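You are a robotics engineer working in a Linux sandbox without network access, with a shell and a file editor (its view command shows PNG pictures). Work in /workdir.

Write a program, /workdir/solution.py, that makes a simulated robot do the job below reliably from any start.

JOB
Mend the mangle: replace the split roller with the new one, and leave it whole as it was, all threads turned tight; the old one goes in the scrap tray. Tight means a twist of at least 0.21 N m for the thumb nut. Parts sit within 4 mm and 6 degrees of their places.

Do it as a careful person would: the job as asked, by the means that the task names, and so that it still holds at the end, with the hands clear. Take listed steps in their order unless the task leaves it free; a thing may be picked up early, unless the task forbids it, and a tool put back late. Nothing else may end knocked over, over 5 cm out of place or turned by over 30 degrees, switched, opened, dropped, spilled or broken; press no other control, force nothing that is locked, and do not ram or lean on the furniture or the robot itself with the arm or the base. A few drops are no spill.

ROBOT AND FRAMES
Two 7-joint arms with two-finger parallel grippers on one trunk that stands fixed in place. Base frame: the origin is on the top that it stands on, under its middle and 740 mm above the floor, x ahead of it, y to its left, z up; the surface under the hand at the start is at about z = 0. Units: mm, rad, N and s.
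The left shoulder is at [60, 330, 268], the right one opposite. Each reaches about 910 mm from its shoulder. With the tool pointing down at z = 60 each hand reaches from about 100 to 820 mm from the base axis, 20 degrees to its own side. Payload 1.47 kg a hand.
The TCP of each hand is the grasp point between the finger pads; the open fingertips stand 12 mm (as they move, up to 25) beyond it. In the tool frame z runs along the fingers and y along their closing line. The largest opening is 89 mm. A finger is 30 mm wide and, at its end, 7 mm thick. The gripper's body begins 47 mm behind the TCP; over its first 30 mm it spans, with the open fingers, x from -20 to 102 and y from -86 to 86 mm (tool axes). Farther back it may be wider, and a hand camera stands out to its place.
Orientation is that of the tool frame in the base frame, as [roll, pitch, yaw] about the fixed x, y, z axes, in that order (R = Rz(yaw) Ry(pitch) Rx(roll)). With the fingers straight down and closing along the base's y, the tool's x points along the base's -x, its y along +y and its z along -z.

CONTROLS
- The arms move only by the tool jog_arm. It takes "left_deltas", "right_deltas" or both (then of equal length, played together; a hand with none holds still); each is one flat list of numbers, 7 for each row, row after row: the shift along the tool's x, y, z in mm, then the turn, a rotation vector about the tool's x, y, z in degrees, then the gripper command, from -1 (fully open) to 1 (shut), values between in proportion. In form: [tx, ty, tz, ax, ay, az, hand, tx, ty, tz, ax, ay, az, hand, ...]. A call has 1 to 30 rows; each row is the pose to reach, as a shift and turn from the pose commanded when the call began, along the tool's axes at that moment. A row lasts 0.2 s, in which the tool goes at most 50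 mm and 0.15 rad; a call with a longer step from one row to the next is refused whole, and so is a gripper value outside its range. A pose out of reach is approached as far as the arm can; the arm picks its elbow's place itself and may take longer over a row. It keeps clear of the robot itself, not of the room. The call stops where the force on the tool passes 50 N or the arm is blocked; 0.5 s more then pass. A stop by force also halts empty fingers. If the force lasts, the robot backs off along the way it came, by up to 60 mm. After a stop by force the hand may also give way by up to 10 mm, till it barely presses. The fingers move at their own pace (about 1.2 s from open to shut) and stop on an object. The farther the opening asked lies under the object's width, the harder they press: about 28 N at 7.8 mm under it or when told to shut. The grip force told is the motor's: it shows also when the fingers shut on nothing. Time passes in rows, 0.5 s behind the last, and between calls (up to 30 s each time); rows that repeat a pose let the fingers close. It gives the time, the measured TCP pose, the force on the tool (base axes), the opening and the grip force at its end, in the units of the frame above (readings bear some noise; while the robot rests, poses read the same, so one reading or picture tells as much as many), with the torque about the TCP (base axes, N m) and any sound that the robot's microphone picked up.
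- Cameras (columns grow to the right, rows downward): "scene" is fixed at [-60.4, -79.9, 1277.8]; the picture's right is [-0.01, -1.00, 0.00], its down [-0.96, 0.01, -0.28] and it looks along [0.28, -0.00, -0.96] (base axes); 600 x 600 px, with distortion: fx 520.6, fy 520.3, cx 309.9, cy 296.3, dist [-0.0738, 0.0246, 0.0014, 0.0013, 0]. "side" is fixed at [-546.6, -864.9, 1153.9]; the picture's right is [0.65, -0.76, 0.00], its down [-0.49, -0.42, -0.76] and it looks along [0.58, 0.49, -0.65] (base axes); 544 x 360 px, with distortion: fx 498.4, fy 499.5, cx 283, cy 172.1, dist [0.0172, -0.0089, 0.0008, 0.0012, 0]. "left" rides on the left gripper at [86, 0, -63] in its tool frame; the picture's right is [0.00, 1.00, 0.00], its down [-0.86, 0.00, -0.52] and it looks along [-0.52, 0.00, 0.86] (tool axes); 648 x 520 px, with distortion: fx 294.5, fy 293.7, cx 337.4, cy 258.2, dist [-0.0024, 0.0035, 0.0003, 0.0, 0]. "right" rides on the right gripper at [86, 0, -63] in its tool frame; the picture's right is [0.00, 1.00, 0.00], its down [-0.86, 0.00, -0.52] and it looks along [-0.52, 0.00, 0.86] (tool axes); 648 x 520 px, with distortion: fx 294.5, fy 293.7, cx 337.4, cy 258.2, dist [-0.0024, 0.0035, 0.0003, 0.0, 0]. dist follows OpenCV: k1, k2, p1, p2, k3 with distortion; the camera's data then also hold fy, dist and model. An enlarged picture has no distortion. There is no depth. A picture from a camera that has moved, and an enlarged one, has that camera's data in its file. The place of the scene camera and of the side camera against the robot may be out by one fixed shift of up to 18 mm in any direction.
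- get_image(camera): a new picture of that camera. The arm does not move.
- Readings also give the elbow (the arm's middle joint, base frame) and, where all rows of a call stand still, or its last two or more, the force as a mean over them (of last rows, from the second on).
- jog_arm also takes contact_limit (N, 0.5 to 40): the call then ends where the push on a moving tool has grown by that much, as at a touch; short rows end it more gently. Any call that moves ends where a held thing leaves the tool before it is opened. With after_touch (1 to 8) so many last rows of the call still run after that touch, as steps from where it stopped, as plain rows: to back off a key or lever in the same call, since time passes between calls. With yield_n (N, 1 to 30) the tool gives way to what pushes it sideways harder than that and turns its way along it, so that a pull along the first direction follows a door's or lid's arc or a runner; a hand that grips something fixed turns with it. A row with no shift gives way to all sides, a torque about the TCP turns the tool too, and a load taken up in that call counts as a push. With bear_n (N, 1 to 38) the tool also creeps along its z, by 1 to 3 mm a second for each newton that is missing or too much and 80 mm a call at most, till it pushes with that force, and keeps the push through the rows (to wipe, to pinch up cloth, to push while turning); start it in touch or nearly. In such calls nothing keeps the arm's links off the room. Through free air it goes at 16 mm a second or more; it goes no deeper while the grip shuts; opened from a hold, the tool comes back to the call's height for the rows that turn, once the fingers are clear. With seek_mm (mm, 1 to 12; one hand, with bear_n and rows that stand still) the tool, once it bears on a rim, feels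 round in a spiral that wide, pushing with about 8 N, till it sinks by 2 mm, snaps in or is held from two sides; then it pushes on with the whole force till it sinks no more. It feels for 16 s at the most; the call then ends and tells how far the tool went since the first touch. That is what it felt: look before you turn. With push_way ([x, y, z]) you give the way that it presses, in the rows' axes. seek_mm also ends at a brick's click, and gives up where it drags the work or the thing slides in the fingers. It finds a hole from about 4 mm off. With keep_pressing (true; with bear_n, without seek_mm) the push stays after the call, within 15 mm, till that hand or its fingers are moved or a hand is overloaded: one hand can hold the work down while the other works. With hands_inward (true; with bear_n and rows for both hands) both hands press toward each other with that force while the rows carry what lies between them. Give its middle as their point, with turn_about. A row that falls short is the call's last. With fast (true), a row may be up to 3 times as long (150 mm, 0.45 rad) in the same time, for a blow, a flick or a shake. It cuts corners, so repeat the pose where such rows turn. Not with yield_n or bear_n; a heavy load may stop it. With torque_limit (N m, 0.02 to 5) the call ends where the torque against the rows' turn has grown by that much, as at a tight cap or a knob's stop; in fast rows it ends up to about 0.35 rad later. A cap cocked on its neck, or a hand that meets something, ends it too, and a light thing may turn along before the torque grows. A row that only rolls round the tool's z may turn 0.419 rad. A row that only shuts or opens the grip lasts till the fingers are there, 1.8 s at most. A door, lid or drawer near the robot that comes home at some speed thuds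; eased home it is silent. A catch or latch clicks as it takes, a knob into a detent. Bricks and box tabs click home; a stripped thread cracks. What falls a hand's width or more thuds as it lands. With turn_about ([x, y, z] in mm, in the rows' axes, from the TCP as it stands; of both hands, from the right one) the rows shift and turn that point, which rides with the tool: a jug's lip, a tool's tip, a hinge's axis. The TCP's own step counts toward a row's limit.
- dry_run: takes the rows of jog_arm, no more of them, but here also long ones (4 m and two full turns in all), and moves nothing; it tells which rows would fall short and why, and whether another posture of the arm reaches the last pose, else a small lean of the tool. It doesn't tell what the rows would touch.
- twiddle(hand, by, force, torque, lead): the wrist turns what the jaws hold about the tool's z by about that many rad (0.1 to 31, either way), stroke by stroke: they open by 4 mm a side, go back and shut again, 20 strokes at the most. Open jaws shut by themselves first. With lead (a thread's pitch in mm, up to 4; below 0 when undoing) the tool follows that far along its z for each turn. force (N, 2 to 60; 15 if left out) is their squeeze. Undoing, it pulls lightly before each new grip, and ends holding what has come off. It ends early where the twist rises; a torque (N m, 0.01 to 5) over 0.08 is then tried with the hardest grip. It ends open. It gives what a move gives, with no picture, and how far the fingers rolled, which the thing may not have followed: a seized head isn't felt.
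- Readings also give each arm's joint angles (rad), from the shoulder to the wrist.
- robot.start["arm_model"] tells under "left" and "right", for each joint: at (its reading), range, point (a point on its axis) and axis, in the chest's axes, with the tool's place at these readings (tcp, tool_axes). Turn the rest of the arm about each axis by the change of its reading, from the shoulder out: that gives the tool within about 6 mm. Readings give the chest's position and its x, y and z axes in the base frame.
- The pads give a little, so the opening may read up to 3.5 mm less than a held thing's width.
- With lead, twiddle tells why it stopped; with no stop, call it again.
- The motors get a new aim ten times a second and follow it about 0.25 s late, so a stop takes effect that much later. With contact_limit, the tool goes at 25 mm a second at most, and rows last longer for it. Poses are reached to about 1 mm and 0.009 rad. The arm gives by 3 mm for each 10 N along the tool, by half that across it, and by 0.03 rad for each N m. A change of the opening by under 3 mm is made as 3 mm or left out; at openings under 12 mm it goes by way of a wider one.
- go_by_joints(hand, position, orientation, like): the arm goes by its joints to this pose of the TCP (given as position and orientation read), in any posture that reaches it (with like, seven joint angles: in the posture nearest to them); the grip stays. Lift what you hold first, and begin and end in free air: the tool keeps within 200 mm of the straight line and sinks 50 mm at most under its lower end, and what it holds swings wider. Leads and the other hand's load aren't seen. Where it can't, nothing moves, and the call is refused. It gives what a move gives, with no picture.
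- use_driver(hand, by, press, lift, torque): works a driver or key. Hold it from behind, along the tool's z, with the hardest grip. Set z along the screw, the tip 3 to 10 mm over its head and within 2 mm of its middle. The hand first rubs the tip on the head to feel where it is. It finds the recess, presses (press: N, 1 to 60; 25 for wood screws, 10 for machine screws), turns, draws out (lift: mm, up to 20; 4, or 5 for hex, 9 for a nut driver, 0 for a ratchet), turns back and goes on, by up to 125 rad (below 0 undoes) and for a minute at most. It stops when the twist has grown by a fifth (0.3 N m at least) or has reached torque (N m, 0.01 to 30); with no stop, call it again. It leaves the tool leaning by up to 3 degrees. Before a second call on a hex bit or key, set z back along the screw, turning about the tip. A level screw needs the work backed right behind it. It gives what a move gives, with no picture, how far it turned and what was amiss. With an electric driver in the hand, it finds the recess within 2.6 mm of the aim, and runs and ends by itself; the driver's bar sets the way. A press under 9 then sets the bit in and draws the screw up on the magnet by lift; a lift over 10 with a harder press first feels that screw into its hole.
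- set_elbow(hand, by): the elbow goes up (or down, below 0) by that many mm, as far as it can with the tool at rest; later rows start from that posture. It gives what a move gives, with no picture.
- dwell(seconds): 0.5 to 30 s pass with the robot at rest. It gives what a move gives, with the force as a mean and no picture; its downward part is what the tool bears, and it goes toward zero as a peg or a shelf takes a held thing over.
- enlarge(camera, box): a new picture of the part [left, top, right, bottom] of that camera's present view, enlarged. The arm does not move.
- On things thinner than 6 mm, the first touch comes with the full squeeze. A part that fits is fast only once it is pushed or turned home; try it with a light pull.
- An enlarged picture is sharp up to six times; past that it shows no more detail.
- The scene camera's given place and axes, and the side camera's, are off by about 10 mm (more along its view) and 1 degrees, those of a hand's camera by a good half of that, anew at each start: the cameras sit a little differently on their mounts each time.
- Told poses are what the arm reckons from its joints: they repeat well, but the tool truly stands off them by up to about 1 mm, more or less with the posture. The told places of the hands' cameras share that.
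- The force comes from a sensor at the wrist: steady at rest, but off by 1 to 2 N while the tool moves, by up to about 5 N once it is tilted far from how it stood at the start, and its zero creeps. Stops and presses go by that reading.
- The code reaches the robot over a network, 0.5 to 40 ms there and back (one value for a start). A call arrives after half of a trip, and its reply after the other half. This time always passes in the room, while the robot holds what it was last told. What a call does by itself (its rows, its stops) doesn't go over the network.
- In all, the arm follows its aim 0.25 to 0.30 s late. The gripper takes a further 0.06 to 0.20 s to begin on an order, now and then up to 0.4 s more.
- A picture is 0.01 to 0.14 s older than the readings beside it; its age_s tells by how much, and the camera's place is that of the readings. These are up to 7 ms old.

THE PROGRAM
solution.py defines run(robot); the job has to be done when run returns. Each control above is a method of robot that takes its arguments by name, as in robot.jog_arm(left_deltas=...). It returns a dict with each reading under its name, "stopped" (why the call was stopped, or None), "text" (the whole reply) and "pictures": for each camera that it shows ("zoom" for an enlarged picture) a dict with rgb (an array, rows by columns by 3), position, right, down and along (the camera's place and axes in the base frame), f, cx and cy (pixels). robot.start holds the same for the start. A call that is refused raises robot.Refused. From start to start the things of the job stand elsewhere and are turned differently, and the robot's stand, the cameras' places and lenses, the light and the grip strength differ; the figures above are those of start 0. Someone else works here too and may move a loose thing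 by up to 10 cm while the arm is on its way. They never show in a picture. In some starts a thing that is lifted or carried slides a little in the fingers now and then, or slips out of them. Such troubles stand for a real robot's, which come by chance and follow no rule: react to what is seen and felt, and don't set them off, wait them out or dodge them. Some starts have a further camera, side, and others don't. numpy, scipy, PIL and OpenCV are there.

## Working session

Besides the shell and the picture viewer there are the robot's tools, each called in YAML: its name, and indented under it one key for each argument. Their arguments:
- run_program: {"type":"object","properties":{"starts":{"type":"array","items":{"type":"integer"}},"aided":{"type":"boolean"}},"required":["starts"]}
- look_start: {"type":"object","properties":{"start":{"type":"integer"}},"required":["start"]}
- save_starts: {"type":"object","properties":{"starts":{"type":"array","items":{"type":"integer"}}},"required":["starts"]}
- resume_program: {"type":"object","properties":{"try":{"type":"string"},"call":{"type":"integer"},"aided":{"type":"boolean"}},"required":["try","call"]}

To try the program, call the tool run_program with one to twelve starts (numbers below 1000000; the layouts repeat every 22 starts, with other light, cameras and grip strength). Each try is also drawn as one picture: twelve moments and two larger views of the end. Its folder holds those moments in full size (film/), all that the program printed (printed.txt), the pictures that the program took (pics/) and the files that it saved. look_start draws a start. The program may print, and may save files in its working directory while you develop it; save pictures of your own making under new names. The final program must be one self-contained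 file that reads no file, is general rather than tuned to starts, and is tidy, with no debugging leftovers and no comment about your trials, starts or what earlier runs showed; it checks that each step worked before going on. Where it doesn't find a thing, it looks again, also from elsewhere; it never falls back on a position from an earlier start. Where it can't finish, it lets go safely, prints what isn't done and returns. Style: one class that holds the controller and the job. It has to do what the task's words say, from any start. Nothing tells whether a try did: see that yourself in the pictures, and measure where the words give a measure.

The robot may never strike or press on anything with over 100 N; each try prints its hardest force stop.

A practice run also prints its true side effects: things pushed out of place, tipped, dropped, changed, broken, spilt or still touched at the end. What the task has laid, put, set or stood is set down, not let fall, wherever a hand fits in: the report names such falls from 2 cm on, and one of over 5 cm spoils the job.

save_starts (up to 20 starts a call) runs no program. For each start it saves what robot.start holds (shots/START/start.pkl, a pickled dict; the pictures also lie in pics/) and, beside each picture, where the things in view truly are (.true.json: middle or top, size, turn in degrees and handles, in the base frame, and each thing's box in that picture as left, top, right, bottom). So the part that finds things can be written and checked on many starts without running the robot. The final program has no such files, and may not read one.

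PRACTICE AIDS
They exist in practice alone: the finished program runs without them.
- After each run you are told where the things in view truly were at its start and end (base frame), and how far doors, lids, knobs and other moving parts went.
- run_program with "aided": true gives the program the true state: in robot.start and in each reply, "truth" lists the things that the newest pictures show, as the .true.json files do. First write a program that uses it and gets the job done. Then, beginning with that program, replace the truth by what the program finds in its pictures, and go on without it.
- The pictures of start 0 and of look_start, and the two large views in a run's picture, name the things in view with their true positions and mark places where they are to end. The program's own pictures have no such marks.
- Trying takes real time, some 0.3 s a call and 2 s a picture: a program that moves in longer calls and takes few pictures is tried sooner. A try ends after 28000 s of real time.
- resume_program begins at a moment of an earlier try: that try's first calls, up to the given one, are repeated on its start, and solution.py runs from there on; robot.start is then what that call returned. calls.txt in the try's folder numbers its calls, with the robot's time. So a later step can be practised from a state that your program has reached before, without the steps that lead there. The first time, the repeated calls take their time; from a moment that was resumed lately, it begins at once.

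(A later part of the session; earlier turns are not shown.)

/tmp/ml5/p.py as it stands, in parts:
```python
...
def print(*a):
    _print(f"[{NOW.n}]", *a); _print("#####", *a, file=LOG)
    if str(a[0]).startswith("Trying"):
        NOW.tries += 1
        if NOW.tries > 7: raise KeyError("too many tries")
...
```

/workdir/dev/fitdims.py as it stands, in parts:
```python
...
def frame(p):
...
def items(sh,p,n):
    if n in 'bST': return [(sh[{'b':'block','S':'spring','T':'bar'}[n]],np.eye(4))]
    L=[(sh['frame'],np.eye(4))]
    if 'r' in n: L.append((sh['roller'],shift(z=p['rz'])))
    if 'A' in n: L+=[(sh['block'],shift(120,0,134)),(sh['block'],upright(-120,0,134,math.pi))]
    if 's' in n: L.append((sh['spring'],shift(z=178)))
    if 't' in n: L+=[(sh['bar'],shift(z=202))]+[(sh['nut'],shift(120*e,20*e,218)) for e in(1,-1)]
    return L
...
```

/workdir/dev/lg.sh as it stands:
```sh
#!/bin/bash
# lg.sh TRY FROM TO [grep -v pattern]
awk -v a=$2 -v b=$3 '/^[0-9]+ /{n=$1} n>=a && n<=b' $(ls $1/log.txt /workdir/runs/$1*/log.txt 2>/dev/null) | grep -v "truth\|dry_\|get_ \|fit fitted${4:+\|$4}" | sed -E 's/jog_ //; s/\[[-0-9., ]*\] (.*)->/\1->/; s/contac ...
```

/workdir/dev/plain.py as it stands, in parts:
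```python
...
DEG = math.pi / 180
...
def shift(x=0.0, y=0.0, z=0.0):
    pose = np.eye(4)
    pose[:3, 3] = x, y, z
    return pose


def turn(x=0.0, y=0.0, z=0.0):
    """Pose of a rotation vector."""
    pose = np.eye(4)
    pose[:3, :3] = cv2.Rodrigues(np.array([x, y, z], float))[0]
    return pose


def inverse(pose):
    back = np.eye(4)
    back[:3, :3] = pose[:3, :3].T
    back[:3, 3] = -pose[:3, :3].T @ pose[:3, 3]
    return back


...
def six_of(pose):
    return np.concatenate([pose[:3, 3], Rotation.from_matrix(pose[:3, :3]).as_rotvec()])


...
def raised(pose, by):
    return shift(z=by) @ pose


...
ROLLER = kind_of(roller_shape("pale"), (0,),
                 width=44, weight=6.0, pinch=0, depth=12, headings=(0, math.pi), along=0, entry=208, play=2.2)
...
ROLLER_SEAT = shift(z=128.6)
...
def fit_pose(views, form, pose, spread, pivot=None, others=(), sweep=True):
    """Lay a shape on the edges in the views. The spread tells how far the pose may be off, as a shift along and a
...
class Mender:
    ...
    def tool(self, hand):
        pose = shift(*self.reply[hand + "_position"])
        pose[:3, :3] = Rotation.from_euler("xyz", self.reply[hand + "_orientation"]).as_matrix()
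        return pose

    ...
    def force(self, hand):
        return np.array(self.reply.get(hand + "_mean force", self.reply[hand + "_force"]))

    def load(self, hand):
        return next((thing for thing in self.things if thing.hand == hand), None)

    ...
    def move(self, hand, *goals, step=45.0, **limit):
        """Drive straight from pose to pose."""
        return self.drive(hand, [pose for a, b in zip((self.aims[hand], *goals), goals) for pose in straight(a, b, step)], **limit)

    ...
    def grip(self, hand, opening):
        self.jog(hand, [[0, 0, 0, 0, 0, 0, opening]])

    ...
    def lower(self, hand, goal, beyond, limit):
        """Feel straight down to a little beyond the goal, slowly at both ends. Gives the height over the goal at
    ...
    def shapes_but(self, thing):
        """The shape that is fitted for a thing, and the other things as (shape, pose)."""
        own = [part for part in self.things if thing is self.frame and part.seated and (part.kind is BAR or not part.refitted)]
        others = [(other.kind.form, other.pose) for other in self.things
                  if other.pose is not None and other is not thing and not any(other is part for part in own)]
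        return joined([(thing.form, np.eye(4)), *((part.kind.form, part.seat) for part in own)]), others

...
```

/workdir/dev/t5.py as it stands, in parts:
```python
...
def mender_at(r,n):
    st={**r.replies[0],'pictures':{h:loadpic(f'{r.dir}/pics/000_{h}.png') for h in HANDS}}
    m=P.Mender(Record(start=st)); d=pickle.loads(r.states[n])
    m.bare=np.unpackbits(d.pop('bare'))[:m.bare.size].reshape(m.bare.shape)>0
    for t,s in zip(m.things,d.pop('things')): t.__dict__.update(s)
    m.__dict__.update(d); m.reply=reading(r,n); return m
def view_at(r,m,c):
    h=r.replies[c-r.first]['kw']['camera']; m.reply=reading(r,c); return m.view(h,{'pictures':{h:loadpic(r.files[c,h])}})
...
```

```bash
cd /workdir; python3 - <<'E' 2>&1 | cut -c1-200
import sys,warnings,re; warnings.simplefilter('ignore'); sys.path.insert(0,'/workdir/dev')
from t5 import *
for s in (101,103,106,108,109,107,104):
    r=load(f'018_start{s}'); log=open(r.dir+'/log.txt').read().split('\n')
    n=0; marks={}
    for l in log:
        mm=re.match(r'(\d+) ',l)
        if mm: n=int(mm.group(1))
        if l.startswith('##### Done'): marks[l[12:-1]]=n
    a,b=marks['put in the new roller'],marks['put back the leaf spring']
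    out=[]
    for f in r.fits:
        if f['who']=='measure_mangle' and a<=f['n']<=b and f['share']>0.6:
            c=f['n']; m=mender_at(r,c)
            try: v=view_at(r,m,c)
            except Exception: continue
            seat=f['pose']@ROLLER_SEAT
            fit=fit_pose([v],ROLLER.form,seat,[3,.5,.5,.002,.002,.002],seat,m.shapes_but(m.new)[1])
            out.append(f"{c}:{six_of(inverse(seat)@fit.pose)[0]:+.1f}({fit.share:.2f})")
    print(s,{k[-20:-14]:v for k,v in marks.items() if 'back' in k and 'block' in k},' '.join(out))
E
python3 dev/t11.py 018_start101 018_start103 018_start104 018_start106 018_start107 018_start108 018_start109 2>&1 | grep roller | cut -c1-200
```

```text
101 {'second': 211, ' first': 271} 193:+1.0(0.81) 205:+1.4(0.85) 211:+0.4(0.97) 223:+0.4(0.89) 241:+0.6(0.87) 271:+0.8(0.90) 284:-1.2(0.98) 290:-0.9(0.89)
103 {'second': 247, ' first': 267} 201:-1.0(0.79) 213:-0.8(0.91) 231:-0.7(0.88) 247:-0.6(0.95) 259:-0.9(0.87) 267:-1.8(0.92) 279:+1.1(0.99) 285:+0.4(0.89)
106 {'second': 259, ' first': 277} 214:+0.6(0.95) 227:-0.4(0.86) 245:+0.1(0.89) 259:-0.7(0.95) 271:-0.0(0.92) 277:+1.5(0.92) 293:+0.1(0.83) 299:-0.6(0.76)
108 {'second': 278, ' first': 298} 187:-1.4(0.90) 250:-0.9(0.87) 268:-0.6(0.89) 278:-0.8(0.95) 290:-0.1(0.93) 298:-0.2(0.97) 310:-0.2(0.95) 316:-0.7(0.93)
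109 {'second': 222, ' first': 246} 204:+1.7(0.94) 216:+0.9(0.88) 222:+1.4(0.93) 234:+1.2(0.92) 246:+1.2(0.96) 258:+1.5(0.92) 264:+1.4(0.89)
107 {'second': 286, ' first': 327} 267:+1.7(0.88) 280:+1.3(0.89) 286:+0.7(0.98) 298:+1.3(0.90) 306:+1.6(0.95) 312:+1.8(0.95) 321:+1.2(0.92) 327:+1.3(0.94) 343:+1.0(0.93) 351:+0.5(0.76)
104 {'second': 228, ' first': 248} 210:+0.2(0.80) 222:-0.3(0.89) 228:-1.0(0.89) 242:+0.3(0.87) 248:-0.2(0.96) 260:-0.1(0.93) 266:-1.1(0.91)
101 l in the new roller        lowers 1 entry-end [-0.02 -1.24] yaw 0.0 | seen-filter [ 0.04 -0.31] -0.1 filter-final [ 0.38 -0.29] call 189
103 r in the new roller        lowers 3 entry-end [-0.08  1.28] yaw 0.3 | seen-filter [-0.6   1.91] 0.0 filter-final [-0.33  0.13] call 193
104 l in the new roller        lowers 1 entry-end [0.33 0.47] yaw 0.0 | seen-filter [-0.1   0.03] 0.0 filter-final [-0.12 -0.01] call 206
106 r in the new roller        lowers 5 entry-end [-0.29 -1.43] yaw 0.1 | seen-filter [-0.15 -2.2 ] 0.1 filter-final [-0.14 -0.17] call 202
107 r in the new roller        lowers 10 entry-end [-0.46 -3.53] yaw 0.5 | seen-filter [-0.22 -2.25] 0.0 filter-final [-0.27  0.04] call 239
108 r in the new roller        lowers 1 entry-end [0.46 0.03] yaw 0.0 | seen-filter [0.15 0.42] 0.0 filter-final [0.18 0.06] call 183
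109 l in the new roller        lowers 5 entry-end [-1.61 -0.39] yaw 0.1 | seen-filter [-0.06 -1.5 ] 0.2 filter-final [0.43 0.04] call 192
```

```bash
cd /workdir; cat dev/build.py dev/mkresume.py; cat dev/e2.py; W=200 dev/lg.sh 018_start101 222 228
```

```text
import glob,sys
s=''.join(open(f).read().rstrip('\n')+'\n\n\n' for f in sorted(glob.glob('/workdir/src/*.py'))).rstrip('\n')+'\n'
open('/workdir/dev/plain.py','w').write(s)
for f in sys.argv[1:]: s+='\n\n'+open(f'/workdir/dev/{f}.py').read()
open('/workdir/solution.py','w').write(s)
import sys,pickle,base64,zlib,glob
d=glob.glob(f'/workdir/runs/{sys.argv[1]}*')[0]; n=int(sys.argv[2])
rec=pickle.load(open(d+'/record.pkl','rb'))
start={k:v for k,v in rec['replies'][0].items() if k in('arm_model','chest position','chest axes')}
blob=base64.b64encode(zlib.compress(pickle.dumps((n,start,rec['states'][n])))).decode()
open('/workdir/dev/state.py','w').write(f'''import base64, zlib
def run(robot):
    NOW.n, start, blob = pickle.loads(zlib.decompress(base64.b64decode("{blob}")))
    try:
        r = Logged(robot); r.start = {{**start, **robot.start, 'pictures': {{h: dict(position=[0,0,0],right=[1,0,0],down=[0,1,0],along=[0,0,1]) for h in HANDS}}}}; REPLIES[0].update(start, first=NOW.n)
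        NOW.mender = Mender(r); restore(NOW.mender, blob)
        body(NOW.mender)
    except Exception:
        print(traceback.format_exc())
    finally:
        print("cpu %.0f t %s" % (NOW.total, NOW.mender.reply.get("t")))
        pickle.dump(dict(fits=FITS, replies=REPLIES, states=STATES), open("record.pkl", "wb"))
''')
print(d.split('/')[-1],n)
def body(m):
    for part in m.stack[::-1][SKIP:]:
        m.bring(part, m.frame)
        print("Done", part.name)
    m.finish()
SKIP = 0
222 t393 L carry>go 9r -> [259.3,127.9,310.8] (0.1 0.2 154.8) F[-0.5,-0.2,-1.7] T[0.05,-0.09,0.0] w29.3 
 fit measure_load BLOCK [223] (259.6 127.7 254.0 | -0.1 0.2 64.9) moved [ 0.05 -0.14 -0.79] [0.04 0.13 0.12] share 0.87 n 124
 fit measure_load BLOCK [223] (259.9 127.5 253.2 | 0.7 0.3 64.9) moved [ 0.01 -0.49 -1.6 ] [0.88 0.19 0.11] share 0.88 n 121
 fit measure_load BLOCK [223] (259.9 127.5 253.2 | 0.7 0.3 64.9) moved [ 0.01 -0.5 -1.61] [0.88 0.2 0.11] share 0.88 n 121
 fit measure_mangle FRAME [223] (208.2 19.4 -0.7 | -0.0 0.0 64.6) moved [-0.15 -0.02 -0.62] [-0.06 0.03 -0.07] share 0.82 n 468
 mangle (208.2 19.5 -0.0 | 0.0 -0.0 64.7) seen (208.1 19.4 -0.6 | 0.0 0.0 64.6) mount [ 0.53 2.46 -1.84] [-0.21 0.03 -0.55]
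224 t394 L feel_in>move 1r -> [259.5,128.3,309.9] (0.1 0.2 154.8) F[-0.7,-0.2,-1.5] T[0.05,-0.11,0.0] w29.3 
225 t395 L feel_in>move 4r -> [259.9,127.8,261.2] (-0.1 0.1 154.6) F[-0.3,-0.1,-1.5] T[0.03,-0.06,-0.01] w29.3 
226 t400 L feel_in>lower 28r {'cl': 4} -> [260.5,127.8,197.9] (-0.1 0.1 154.6) F[-0.5,0.5,-0.5] T[0.03,-0.1,0.01] w29.3 STOP 23
227 t401 L feel_in>move 1r -> [259.8,128.5,199.2] (-0.1 0.2 154.6) F[1.2,-3.1,-2.4] T[0.03,-0.08,0.0] w29.3 
228 t402 L feel_in>lower 9r {'cl': 8} -> [260.0,128.2,198.0] (-0.2 0.1 154.6) F[-0.6,-0.3,0.3] T[0.12,-0.02,0.01] w29.3 STOP 5 
```

```bash
cd /workdir; cat > dev/e3.py <<'E'
def body(m):
    hand = "left"; part = m.load(hand); S = m.frame.pose @ part.seat
    m.aims[hand] = m.tool(hand)
    L = inverse(S) @ m.tool(hand) @ part.held
    x0, y0 = L[0, 3], L[1, 3]
    print("at", L[:3, 3])
    def trial(dx=0, dy=0, rx=0, ry=0, rz=0, limit=3):
        goal = S @ shift(x0 + dx, y0 + dy, 20) @ turn(rx * DEG, ry * DEG, rz * DEG) @ shift(z=-20) @ inverse(part.held)
        m.move(hand, raised(goal, 14)); m.grip(hand, 0)
        f0 = S[:3, :3].T @ m.force(hand)
        h = m.lower(hand, goal, 3, limit)
        L = inverse(S) @ m.tool(hand) @ part.held
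        print("trial", (dx, dy, rx, ry, rz, limit), "height", h and round(h, 1), "at", L[:3, 3], "F before", f0, "after", S[:3, :3].T @ m.force(hand))
        m.move(hand, raised(m.aims[hand], 14 - (h or -3)), step=5)
        return h is None or h < 3
    trial()
    for how in (dict(dx=-1), dict(dy=1.2), dict(dy=2.2), dict(dy=-1), dict(dx=1), dict(dx=2), dict(ry=-2), dict(ry=-4), dict(ry=3), dict(rx=2), dict(rx=-2), dict(rz=2), dict(rz=-2),
                dict(limit=8), dict(limit=12), dict(limit=18)):
        if trial(**how) and trial() and trial(dx=-1): break
E
python3 dev/mkresume.py 018_start101 226; python3 dev/build.py log state e3
```

```text
018_start101 226
```

resume_program:
  try: "018_start101"
  call: 226
  aided: true

```text
start 101: the program ran to its end; ended at 470 s after 72 calls; force stops 0; side effects: mg block0 is still touched; picture: runs/019_start101/film.png
truly, at the start (base frame, mm): mangle frame middle [208.0, 19.0, 117.0], turned -115.0 degrees; crank roller middle [195.0, -9.0, 64.0], turned -115.0 degrees; new roller middle [350.0, -250.0, 34.0], turned 0.0 degrees; bearing block middle [260.0, 127.0, 160.0], turned 65.0 degrees; bearing block middle [157.0, -90.0, 160.0], turned -115.0 degrees; leaf spring middle [208.0, 19.0, 190.0], turned -115.0 degrees; top bar middle [208.0, 19.0, 210.0], turned -115.0 degrees; thumb nut middle [241.0, 136.0, 227.0], turned -115.0 degrees; thumb nut middle [176.0, -99.0, 227.0], turned -115.0 degrees; split roller middle [208.0, 19.0, 129.0], turned -115.0 degrees; scrap top [338.0, 480.0, 4.0], turned -86.0 degrees
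truly, at the end (base frame, mm): mangle frame middle [208.0, 19.0, 117.0], turned -115.0 degrees; crank roller middle [195.0, -9.0, 64.0], turned -115.0 degrees; new roller middle [209.0, 19.0, 129.0], turned 64.0 degrees; bearing block middle [260.0, 128.0, 173.0], turned 65.0 degrees; bearing block middle [157.0, -90.0, 160.0], turned -115.0 degrees; leaf spring middle [593.0, 396.0, 11.0], turned -85.0 degrees; top bar middle [521.0, 180.0, 8.0], turned -55.0 degrees; thumb nut middle [449.0, 36.0, 9.0], turned -8.0 degrees; thumb nut middle [377.0, -108.0, 9.0], turned -72.0 degrees; split roller middle [336.0, 479.0, 26.0], turned -177.0 degrees; scrap top [338.0, 480.0, 4.0], turned -86.0 degrees; scrap tray middle [338.0, 480.0, 15.0], turned -86.0 degrees; roller rest middle [349.0, -248.0, 19.0], turned -90.0 degrees
[226] at [ 0.47 -0.95  7.08]
[229] trial (0, 0, 0, 0, 0, 3) height 7.3 at [ 0.64 -0.6   7.28] F before [-0.79  0.43 -1.63] after [-0.03  0.54 -0.7 ]
[233] trial (-1, 0, 0, 0, 0, 3) height 8.0 at [-0.56 -1.33  7.98] F before [-0.58  0.16 -1.7 ] after [ 0.25  1.11 -0.3 ]
[237] trial (0, 1.2, 0, 0, 0, 3) height 10.6 at [ 0.27 -0.16 10.58] F before [-0.84 -2.12 -0.95] after [ 0.02 -0.99 -2.1 ]
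[241] trial (0, 2.2, 0, 0, 0, 3) height 14.6 at [ 0.02 -0.71 14.58] F before [ 0.2  -6.34 -3.02] after [-0.41 -0.53 -1.6 ]
[245] trial (0, -1, 0, 0, 0, 3) height 11.5 at [ 0.76 -1.54 11.48] F before [-2.56  1.67 -2.02] after [-0.7   0.78 -1.7 ]
[249] trial (1, 0, 0, 0, 0, 3) height 12.9 at [ 0.52 -1.04 12.87] F before [-3.73 -0.1  -2.12] after [-1.02  0.29 -1.9 ]
[253] trial (2, 0, 0, 0, 0, 3) height 13.0 at [ 0.44 -0.91 12.97] F before [-11.06  -1.11  -4.24] after [-1.42  0.43 -1.6 ]
[257] trial (0, 0, 0, -2, 0, 3) height 0.3 at [ 1.16 -1.01  0.32] F before [-0.63  0.76 -1.36] after [-0.39  0.59  0.1 ]
[261] trial (0, 0, 0, 0, 0, 3) height 7.2 at [ 0.54 -1.22  7.17] F before [-0.46  0.24 -1.75] after [-0.57  0.5  -0.3 ]
[265] trial (0, 0, 0, -4, 0, 3) height 13.8 at [ 1.95 -0.85 13.8 ] F before [ 3.68 -0.31 -2.42] after [ 1.05  0.83 -1.1 ]
[269] trial (0, 0, 0, 3, 0, 3) height 14.8 at [-1.19 -1.19 14.82] F before [-0.56  0.53 -2.03] after [-0.83  0.82 -1.8 ]
[273] trial (0, 0, 2, 0, 0, 3) height 14.1 at [ 0.48 -0.24 14.1 ] F before [-0.7   1.14 -1.03] after [-0.45  1.89 -0.6 ]
[277] trial (0, 0, -2, 0, 0, 3) height 11.4 at [ 0.53 -1.34 11.39] F before [-2.72 -1.27 -1.64] after [-1.31 -0.51 -2.  ]
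[281] trial (0, 0, 0, 0, 2, 3) height 7.8 at [ 0.32 -0.93  7.78] F before [-3.71 -0.33 -2.23] after [-1.12  0.02 -0.2 ]
[285] trial (0, 0, 0, 0, -2, 3) height 13.4 at [ 0.26 -0.5  13.38] F before [-6.7  -0.67 -2.88] after [-5.   -1.37 -3.  ]
[289] trial (0, 0, 0, 0, 0, 8) height 7.0 at [ 0.47 -1.4   6.98] F before [-5.95  1.91 -1.87] after [-1.24  0.74  0.  ]
[293] trial (0, 0, 0, 0, 0, 12) height 7.3 at [ 0.64 -1.42  7.28] F before [-5.4   0.23 -2.91] after [-0.92  1.    0.  ]
[297] trial (0, 0, 0, 0, 0, 18) height 7.2 at [ 0.67 -1.13  7.18] F before [-5.65 -0.13 -3.44] after [-1.03  1.95  0.7 ]
[298] cpu 1 t 469.6
```

```bash
cd /workdir; python3 dev/t11.py 018_start101 018_start103 018_start104 018_start106 018_start107 018_start108 018_start109 2>&1 | grep -v roller | sed -E 's/ +/ /g; s/lowers/n/; s/entry-end/E/; s/seen-filter/S/; s/filter-final/F/; s/call.*//' | sort -k5,6 | cut -c1-120
```

```text
101 l the first bearing block n 17 E [-0.07 -1.15] yaw 0.1 | S [-0.13 0.05] -0.1 F [ 0.24 -0.24] 
101 l the second bearing block n 1 E [ 0.44 -0.14] yaw 0.0 | S [-0.13 0.05] 0.1 F [ 0.24 -0.24] 
103 r the first bearing block n 2 E [-0.1 0.02] yaw -0.5 | S [ 0.09 -0.03] 0.1 F [-0.46 0.07] 
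103 r the second bearing block n 12 E [-0.06 0.75] yaw 0.1 | S [-0.16 0.16] -0.1 F [-0.37 0.04] 
104 l the second bearing block n 1 E [-0.37 0.95] yaw 0.5 | S [-0.24 -0.14] -0.1 F [-0.15 -0.1 ] 
104 r the first bearing block n 1 E [-0.24 -0.12] yaw 0.0 | S [-0.2 -0.36] 0.2 F [-0.36 -0.15] 
106 r the first bearing block n 1 E [-0.37 -0.6 ] yaw 0.1 | S [-0.11 -0.08] -0.2 F [-0.14 -0.17] 
106 r the second bearing block n 11 E [ 1.21 -0.25] yaw 0.0 | S [0.15 0.28] 0.0 F [-0.12 -0.08] 
107 r the first bearing block n 3 E [-0.65 0.65] yaw -0.5 | S [-0.13 -0.38] -0.2 F [-0.46 0.1 ] 
107 r the second bearing block n 1 E [0.45 0.49] yaw 0.0 | S [-0.25 -0.13] 0.1 F [-0.43 0.2 ] 
108 l the first bearing block n 2 E [ 0.42 -0.37] yaw 0.5 | S [-0.3 -0.04] 0.1 F [ 0.2 -0.04] 
108 l the second bearing block n 9 E [-1.34 -0. ] yaw 0.1 | S [ 0.85 -0.29] -0.2 F [ 0.2 -0.04] 
109 l the first bearing block n 4 E [-0.4 -0.33] yaw 0.0 | S [0. 0.] 0.2 F [0.34 0.15] 
109 l the second bearing block n 1 E [0.28 0.4 ] yaw 0.0 | S [0.15 0.49] -0.1 F [0.44 0.13] 
101 l back the first thumb nut n 1 E [-0.14 -0.85] yaw -65.0 | S [-0.89 0.02] -0.1 F [ 0.03 -0.01] 
103 r back the first thumb nut n 1 E [-0.01 -2.12] yaw 150.9 | S [-0.25 0.19] -0.4 F [-0.14 0.07] 
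104 r back the first thumb nut n 1 E [-0.35 -3.31] yaw -85.3 | S [-0.03 -0.1 ] -0.1 F [-0.02 -0.03] 
106 r back the first thumb nut n 1 E [ 0.78 -2.16] yaw 70.2 | S [0.36 0.35] 0.0 F [-0.02 -0.09] 
107 r back the first thumb nut n 1 E [ 1.04 -1.92] yaw 49.0 | S [ 0.47 -0.16] 0.0 F [0.04 0.04] 
108 r back the first thumb nut n 1 E [-1.65 -0.53] yaw -54.4 | S [-0.34 0.26] 0.1 F [-0.01 0.03] 
109 l back the first thumb nut n 1 E [-0.57 -1.64] yaw -98.9 | S [-0.2 0.02] 0.2 F [0.03 0.08] 
101 l back the leaf spring n 1 E [1.01 0.7 ] yaw -0.4 | S [-0.12 0.49] 0.1 F [ 0.16 -0.06] 
103 r back the leaf spring n 1 E [-0.42 -0.28] yaw 0.2 | S [ 0.03 -0.22] 0.2 F [-0.37 0.04] 
104 r back the leaf spring n 1 E [-0.21 0.38] yaw -0.1 | S [-0.12 -0.07] -0.1 F [-0.36 -0.15] 
106 r back the leaf spring n 1 E [-0.06 0.19] yaw 0.0 | S [-0.43 -0.13] -0.1 F [-0.12 -0.08] 
107 r back the leaf spring n 2 E [-1.18 0.6 ] yaw 0.0 | S [-0.35 -0.1 ] 0.0 F [-0.4 -0.02] 
108 l back the leaf spring n 1 E [0.15 0.31] yaw -0.1 | S [-0.11 0.09] 0.1 F [0.08 0.05] 
109 l back the leaf spring n 1 E [ 0.79 -0.27] yaw 0.0 | S [-0.02 -0.2 ] -0.1 F [0.34 0.15] 
101 l ack the second thumb nut n 1 E [-0.77 1.4 ] yaw -81.9 | S [-0.63 -0.08] -0.2 F [ 0.07 -0.1 ] 
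103 r ack the second thumb nut n 1 E [0.95 0.3 ] yaw 169.9 | S [0.54 0.02] -0.1 F [-0.27 0.01] 
104 r ack the second thumb nut n 1 E [0.61 0.36] yaw -168.4 | S [0.34 0.12] 0.2 F [-0.22 0.02] 
106 r ack the second thumb nut n 1 E [0.16 0.97] yaw 121.1 | S [0.03 0.2 ] 0.2 F [-0.12 -0.08] 
107 r ack the second thumb nut n 1 E [0.69 0.83] yaw 126.7 | S [0.32 0.32] 0.1 F [-0.18 0.01] 
108 l ack the second thumb nut n 1 E [-0.56 1.13] yaw -93.1 | S [-0.2 -0.03] 0.0 F [0.08 0.05] 
109 l ack the second thumb nut n 1 E [-0.22 -0.27] yaw 176.5 | S [0.02 0.2 ] 0.1 F [ 0.22 -0.04] 
101 l back the top bar n 1 E [1.11 0.52] yaw 0.0 | S [-0.45 0.01] 0.0 F [ 0.2 -0.15] 
103 r back the top bar n 1 E [-0.48 -0.16] yaw 0.0 | S [0.32 0.31] 0.0 F [-0.37 0.04] 
104 r back the top bar n 1 E [1.01 0.68] yaw 0.0 | S [0. 0.] 0.0 F [-0.24 -0.08] 
106 r back the top bar n 1 E [ 0.56 -0.42] yaw 0.0 | S [-0.4 0.67] -0.1 F [-0.12 -0.08] 
107 r back the top bar n 1 E [0.31 0.64] yaw 0.0 | S [-0.13 0.25] 0.1 F [-0.4 -0.02] 
108 l back the top bar n 1 E [0.54 0.36] yaw 0.0 | S [-0.02 0.91] -0.2 F [0.08 0.05] 
109 l back the top bar n 1 E [ 0.68 -0.36] yaw -0.5 | S [-0.02 -0.2 ] 0.1 F [0.33 0.05] 
```

```bash
cd /workdir; for s in $(seq 100 111); do echo "$s $(grep -h -m1 'find leaflet' runs/018_start$s/log.txt | sed -E 's/.*\] \(/(/; s/was None//') $(grep -h -m1 'find roller rest' runs/018_start$s/log.txt | sed -E 's/.*\] \(/(/; s/was \(.*\)//')"; done; cat dev/t6.py | head -40; ls dev
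```

```text
100 (909.3 311.0 11.5 | 3.6 0.4 -0.1)  shares [0.86, 0.31] (849.6 46.5 0.0 | 0.0 0.0 89.4)  shares [0.7]
101 (611.0 -301.5 12.3 | 1.6 -0.7 -90.6)  shares [0.73, 0.48, 0.41] (347.5 -249.0 0.0 | -0.0 -0.0 -0.3)  shares [0.78, 0.77, 0.73]
102 (563.1 -448.6 10.0 | 1.7 -0.3 -89.6)  shares [0.71, 0.42, 0.37] 
103 (565.0 -471.7 12.8 | 0.4 -0.5 -89.6)  shares [0.72, 0.48, 0.24] (297.6 -399.3 0.0 | -0.0 -0.0 -0.2)  shares [0.7, 0.68, 0.48]
104 (906.8 316.6 7.3 | 1.2 -0.2 -0.0)  shares [0.83] (856.0 50.4 0.0 | 0.0 -0.0 90.2)  shares [0.69]
105 (563.4 -349.2 10.0 | 1.6 0.2 -89.8)  shares [0.59, 0.42, 0.38] 
106 (563.0 -550.4 14.1 | 3.2 -0.3 -90.2)  shares [0.79, 0.54, 0.42] (298.5 -499.4 -0.0 | -0.0 -0.0 0.1)  shares [0.73, 0.51, 0.43]
107 (565.8 -555.6 11.5 | 3.7 -0.3 -90.4)  shares [0.82, 0.57, 0.5] (298.1 -499.7 0.0 | 0.0 -0.0 0.2)  shares [0.65, 0.57, 0.54]
108 (560.9 -453.3 13.5 | 1.2 -0.3 -90.6)  shares [0.68, 0.52, 0.42] (295.7 -399.9 0.0 | -0.0 -0.0 -0.2)  shares [0.66, 0.49, 0.33]
109 (571.7 -357.5 11.1 | 3.5 -0.2 -90.0)  shares [0.82, 0.46, 0.37] (299.4 -303.6 0.0 | -0.0 0.0 0.0)  shares [0.73, 0.72, 0.39]
110 (565.5 -452.1 4.2 | 1.3 -0.1 -90.2)  shares [0.68, 0.47, 0.38] 
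111 (456.2 -325.1 1.0 | 1.7 0.0 93.4)  shares [0.37, 0.32] (348.6 -250.2 -0.0 | -0.0 -0.0 -179.4)  shares [0.6, 0.59, 0.3]
import sys; sys.path.insert(0,'/workdir/dev')
from t5 import *
import warnings; warnings.simplefilter('ignore')
def block(p,ease=0.5):
    cx,cy,ct,fi,fo,fy,fb,t1,t2,cb=p
    return P.shape([P.box((-cx,cx),(-cy,cy),(cb,ct),ease=ease),P.box((-fo,-fi),(-fy,fy),(fb,t1),ease=ease),P.box((fi,fo),(-fy,fy),(fb,t2),ease=ease)],1.5)
data=[]
r=load('016')
for c in (216,220,263,267):
    m=mender_at(r,c-1); v=view_at(r,m,c); f=max([f for f in r.fits if f['n']==c and f['name']=='BLOCK'],key=lambda f:f['share']); data.append((c,v,f['pose']))
for c in (224,271):
    m=mender_at(r,c-1); v=view_at(r,m,c); f=[f for f in r.fits if f['n']==c and f['name']=='BLOCK'][0]; data.append((c,v,f['guess']))
r=load('014')
for c in (119,133):
    m=mender_at(r,c-1); v=view_at(r,m,c); f=[f for f in r.fits if f['n']==c and f['name']=='BLOCK'][0]; data.append((c,v,f['guess']))
def report(form):
    for c,v,pose in data:
        fit=P.fit_pose([v],form,pose,[1.5,1.5,1.5,.02,.02,.02],pose@shift(z=38),sweep=False)
        for _ in range(3): fit=P.fit_pose([v],form,fit.pose,[1.5,1.5,1.5,.02,.02,.02],fit.pose@shift(z=38),sweep=False)
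        d=inverse(v.tool)@fit.pose; d0=inverse(v.tool)@pose
        cov=np.linalg.inv(fit.information)
        print(c,'bottom moved',d[:3,3]-d0[:3,3],'turn',np.degrees(Rotation.from_matrix(d[:3,:3]@d0[:3,:3].T).as_rotvec()),'%.2f'%fit.share,'sd',np.sqrt(np.diag(cov))*[1,1,1,57,57,57])
if __name__=='__main__':
    report(P.BLOCK.form)
    print(); report(block([9.1,5.8,43.8,9.1,14.5,14.9,20,44,52,0],0))
    print(); report(block([9,6,44,9,14.5,15,20,44,52,0],0))
base.py
build.py
dims.pkl
e1.py
e2.py
e3.py
ed.py
first.py
fitdims.py
kin0.py
lg.sh
log.py
mkresume.py
mlog.py
mock.py
models0.py
mont.py
plain.py
reach.py
rec.py
state.py
sweep.sh
t1.py
t10.py
t11.py
t2.py
t3.py
t4.py
t5.py
t6.py
t7.py
t8.py
t9.py
t9b.py
t9c.py
t9d.py
util.py
```

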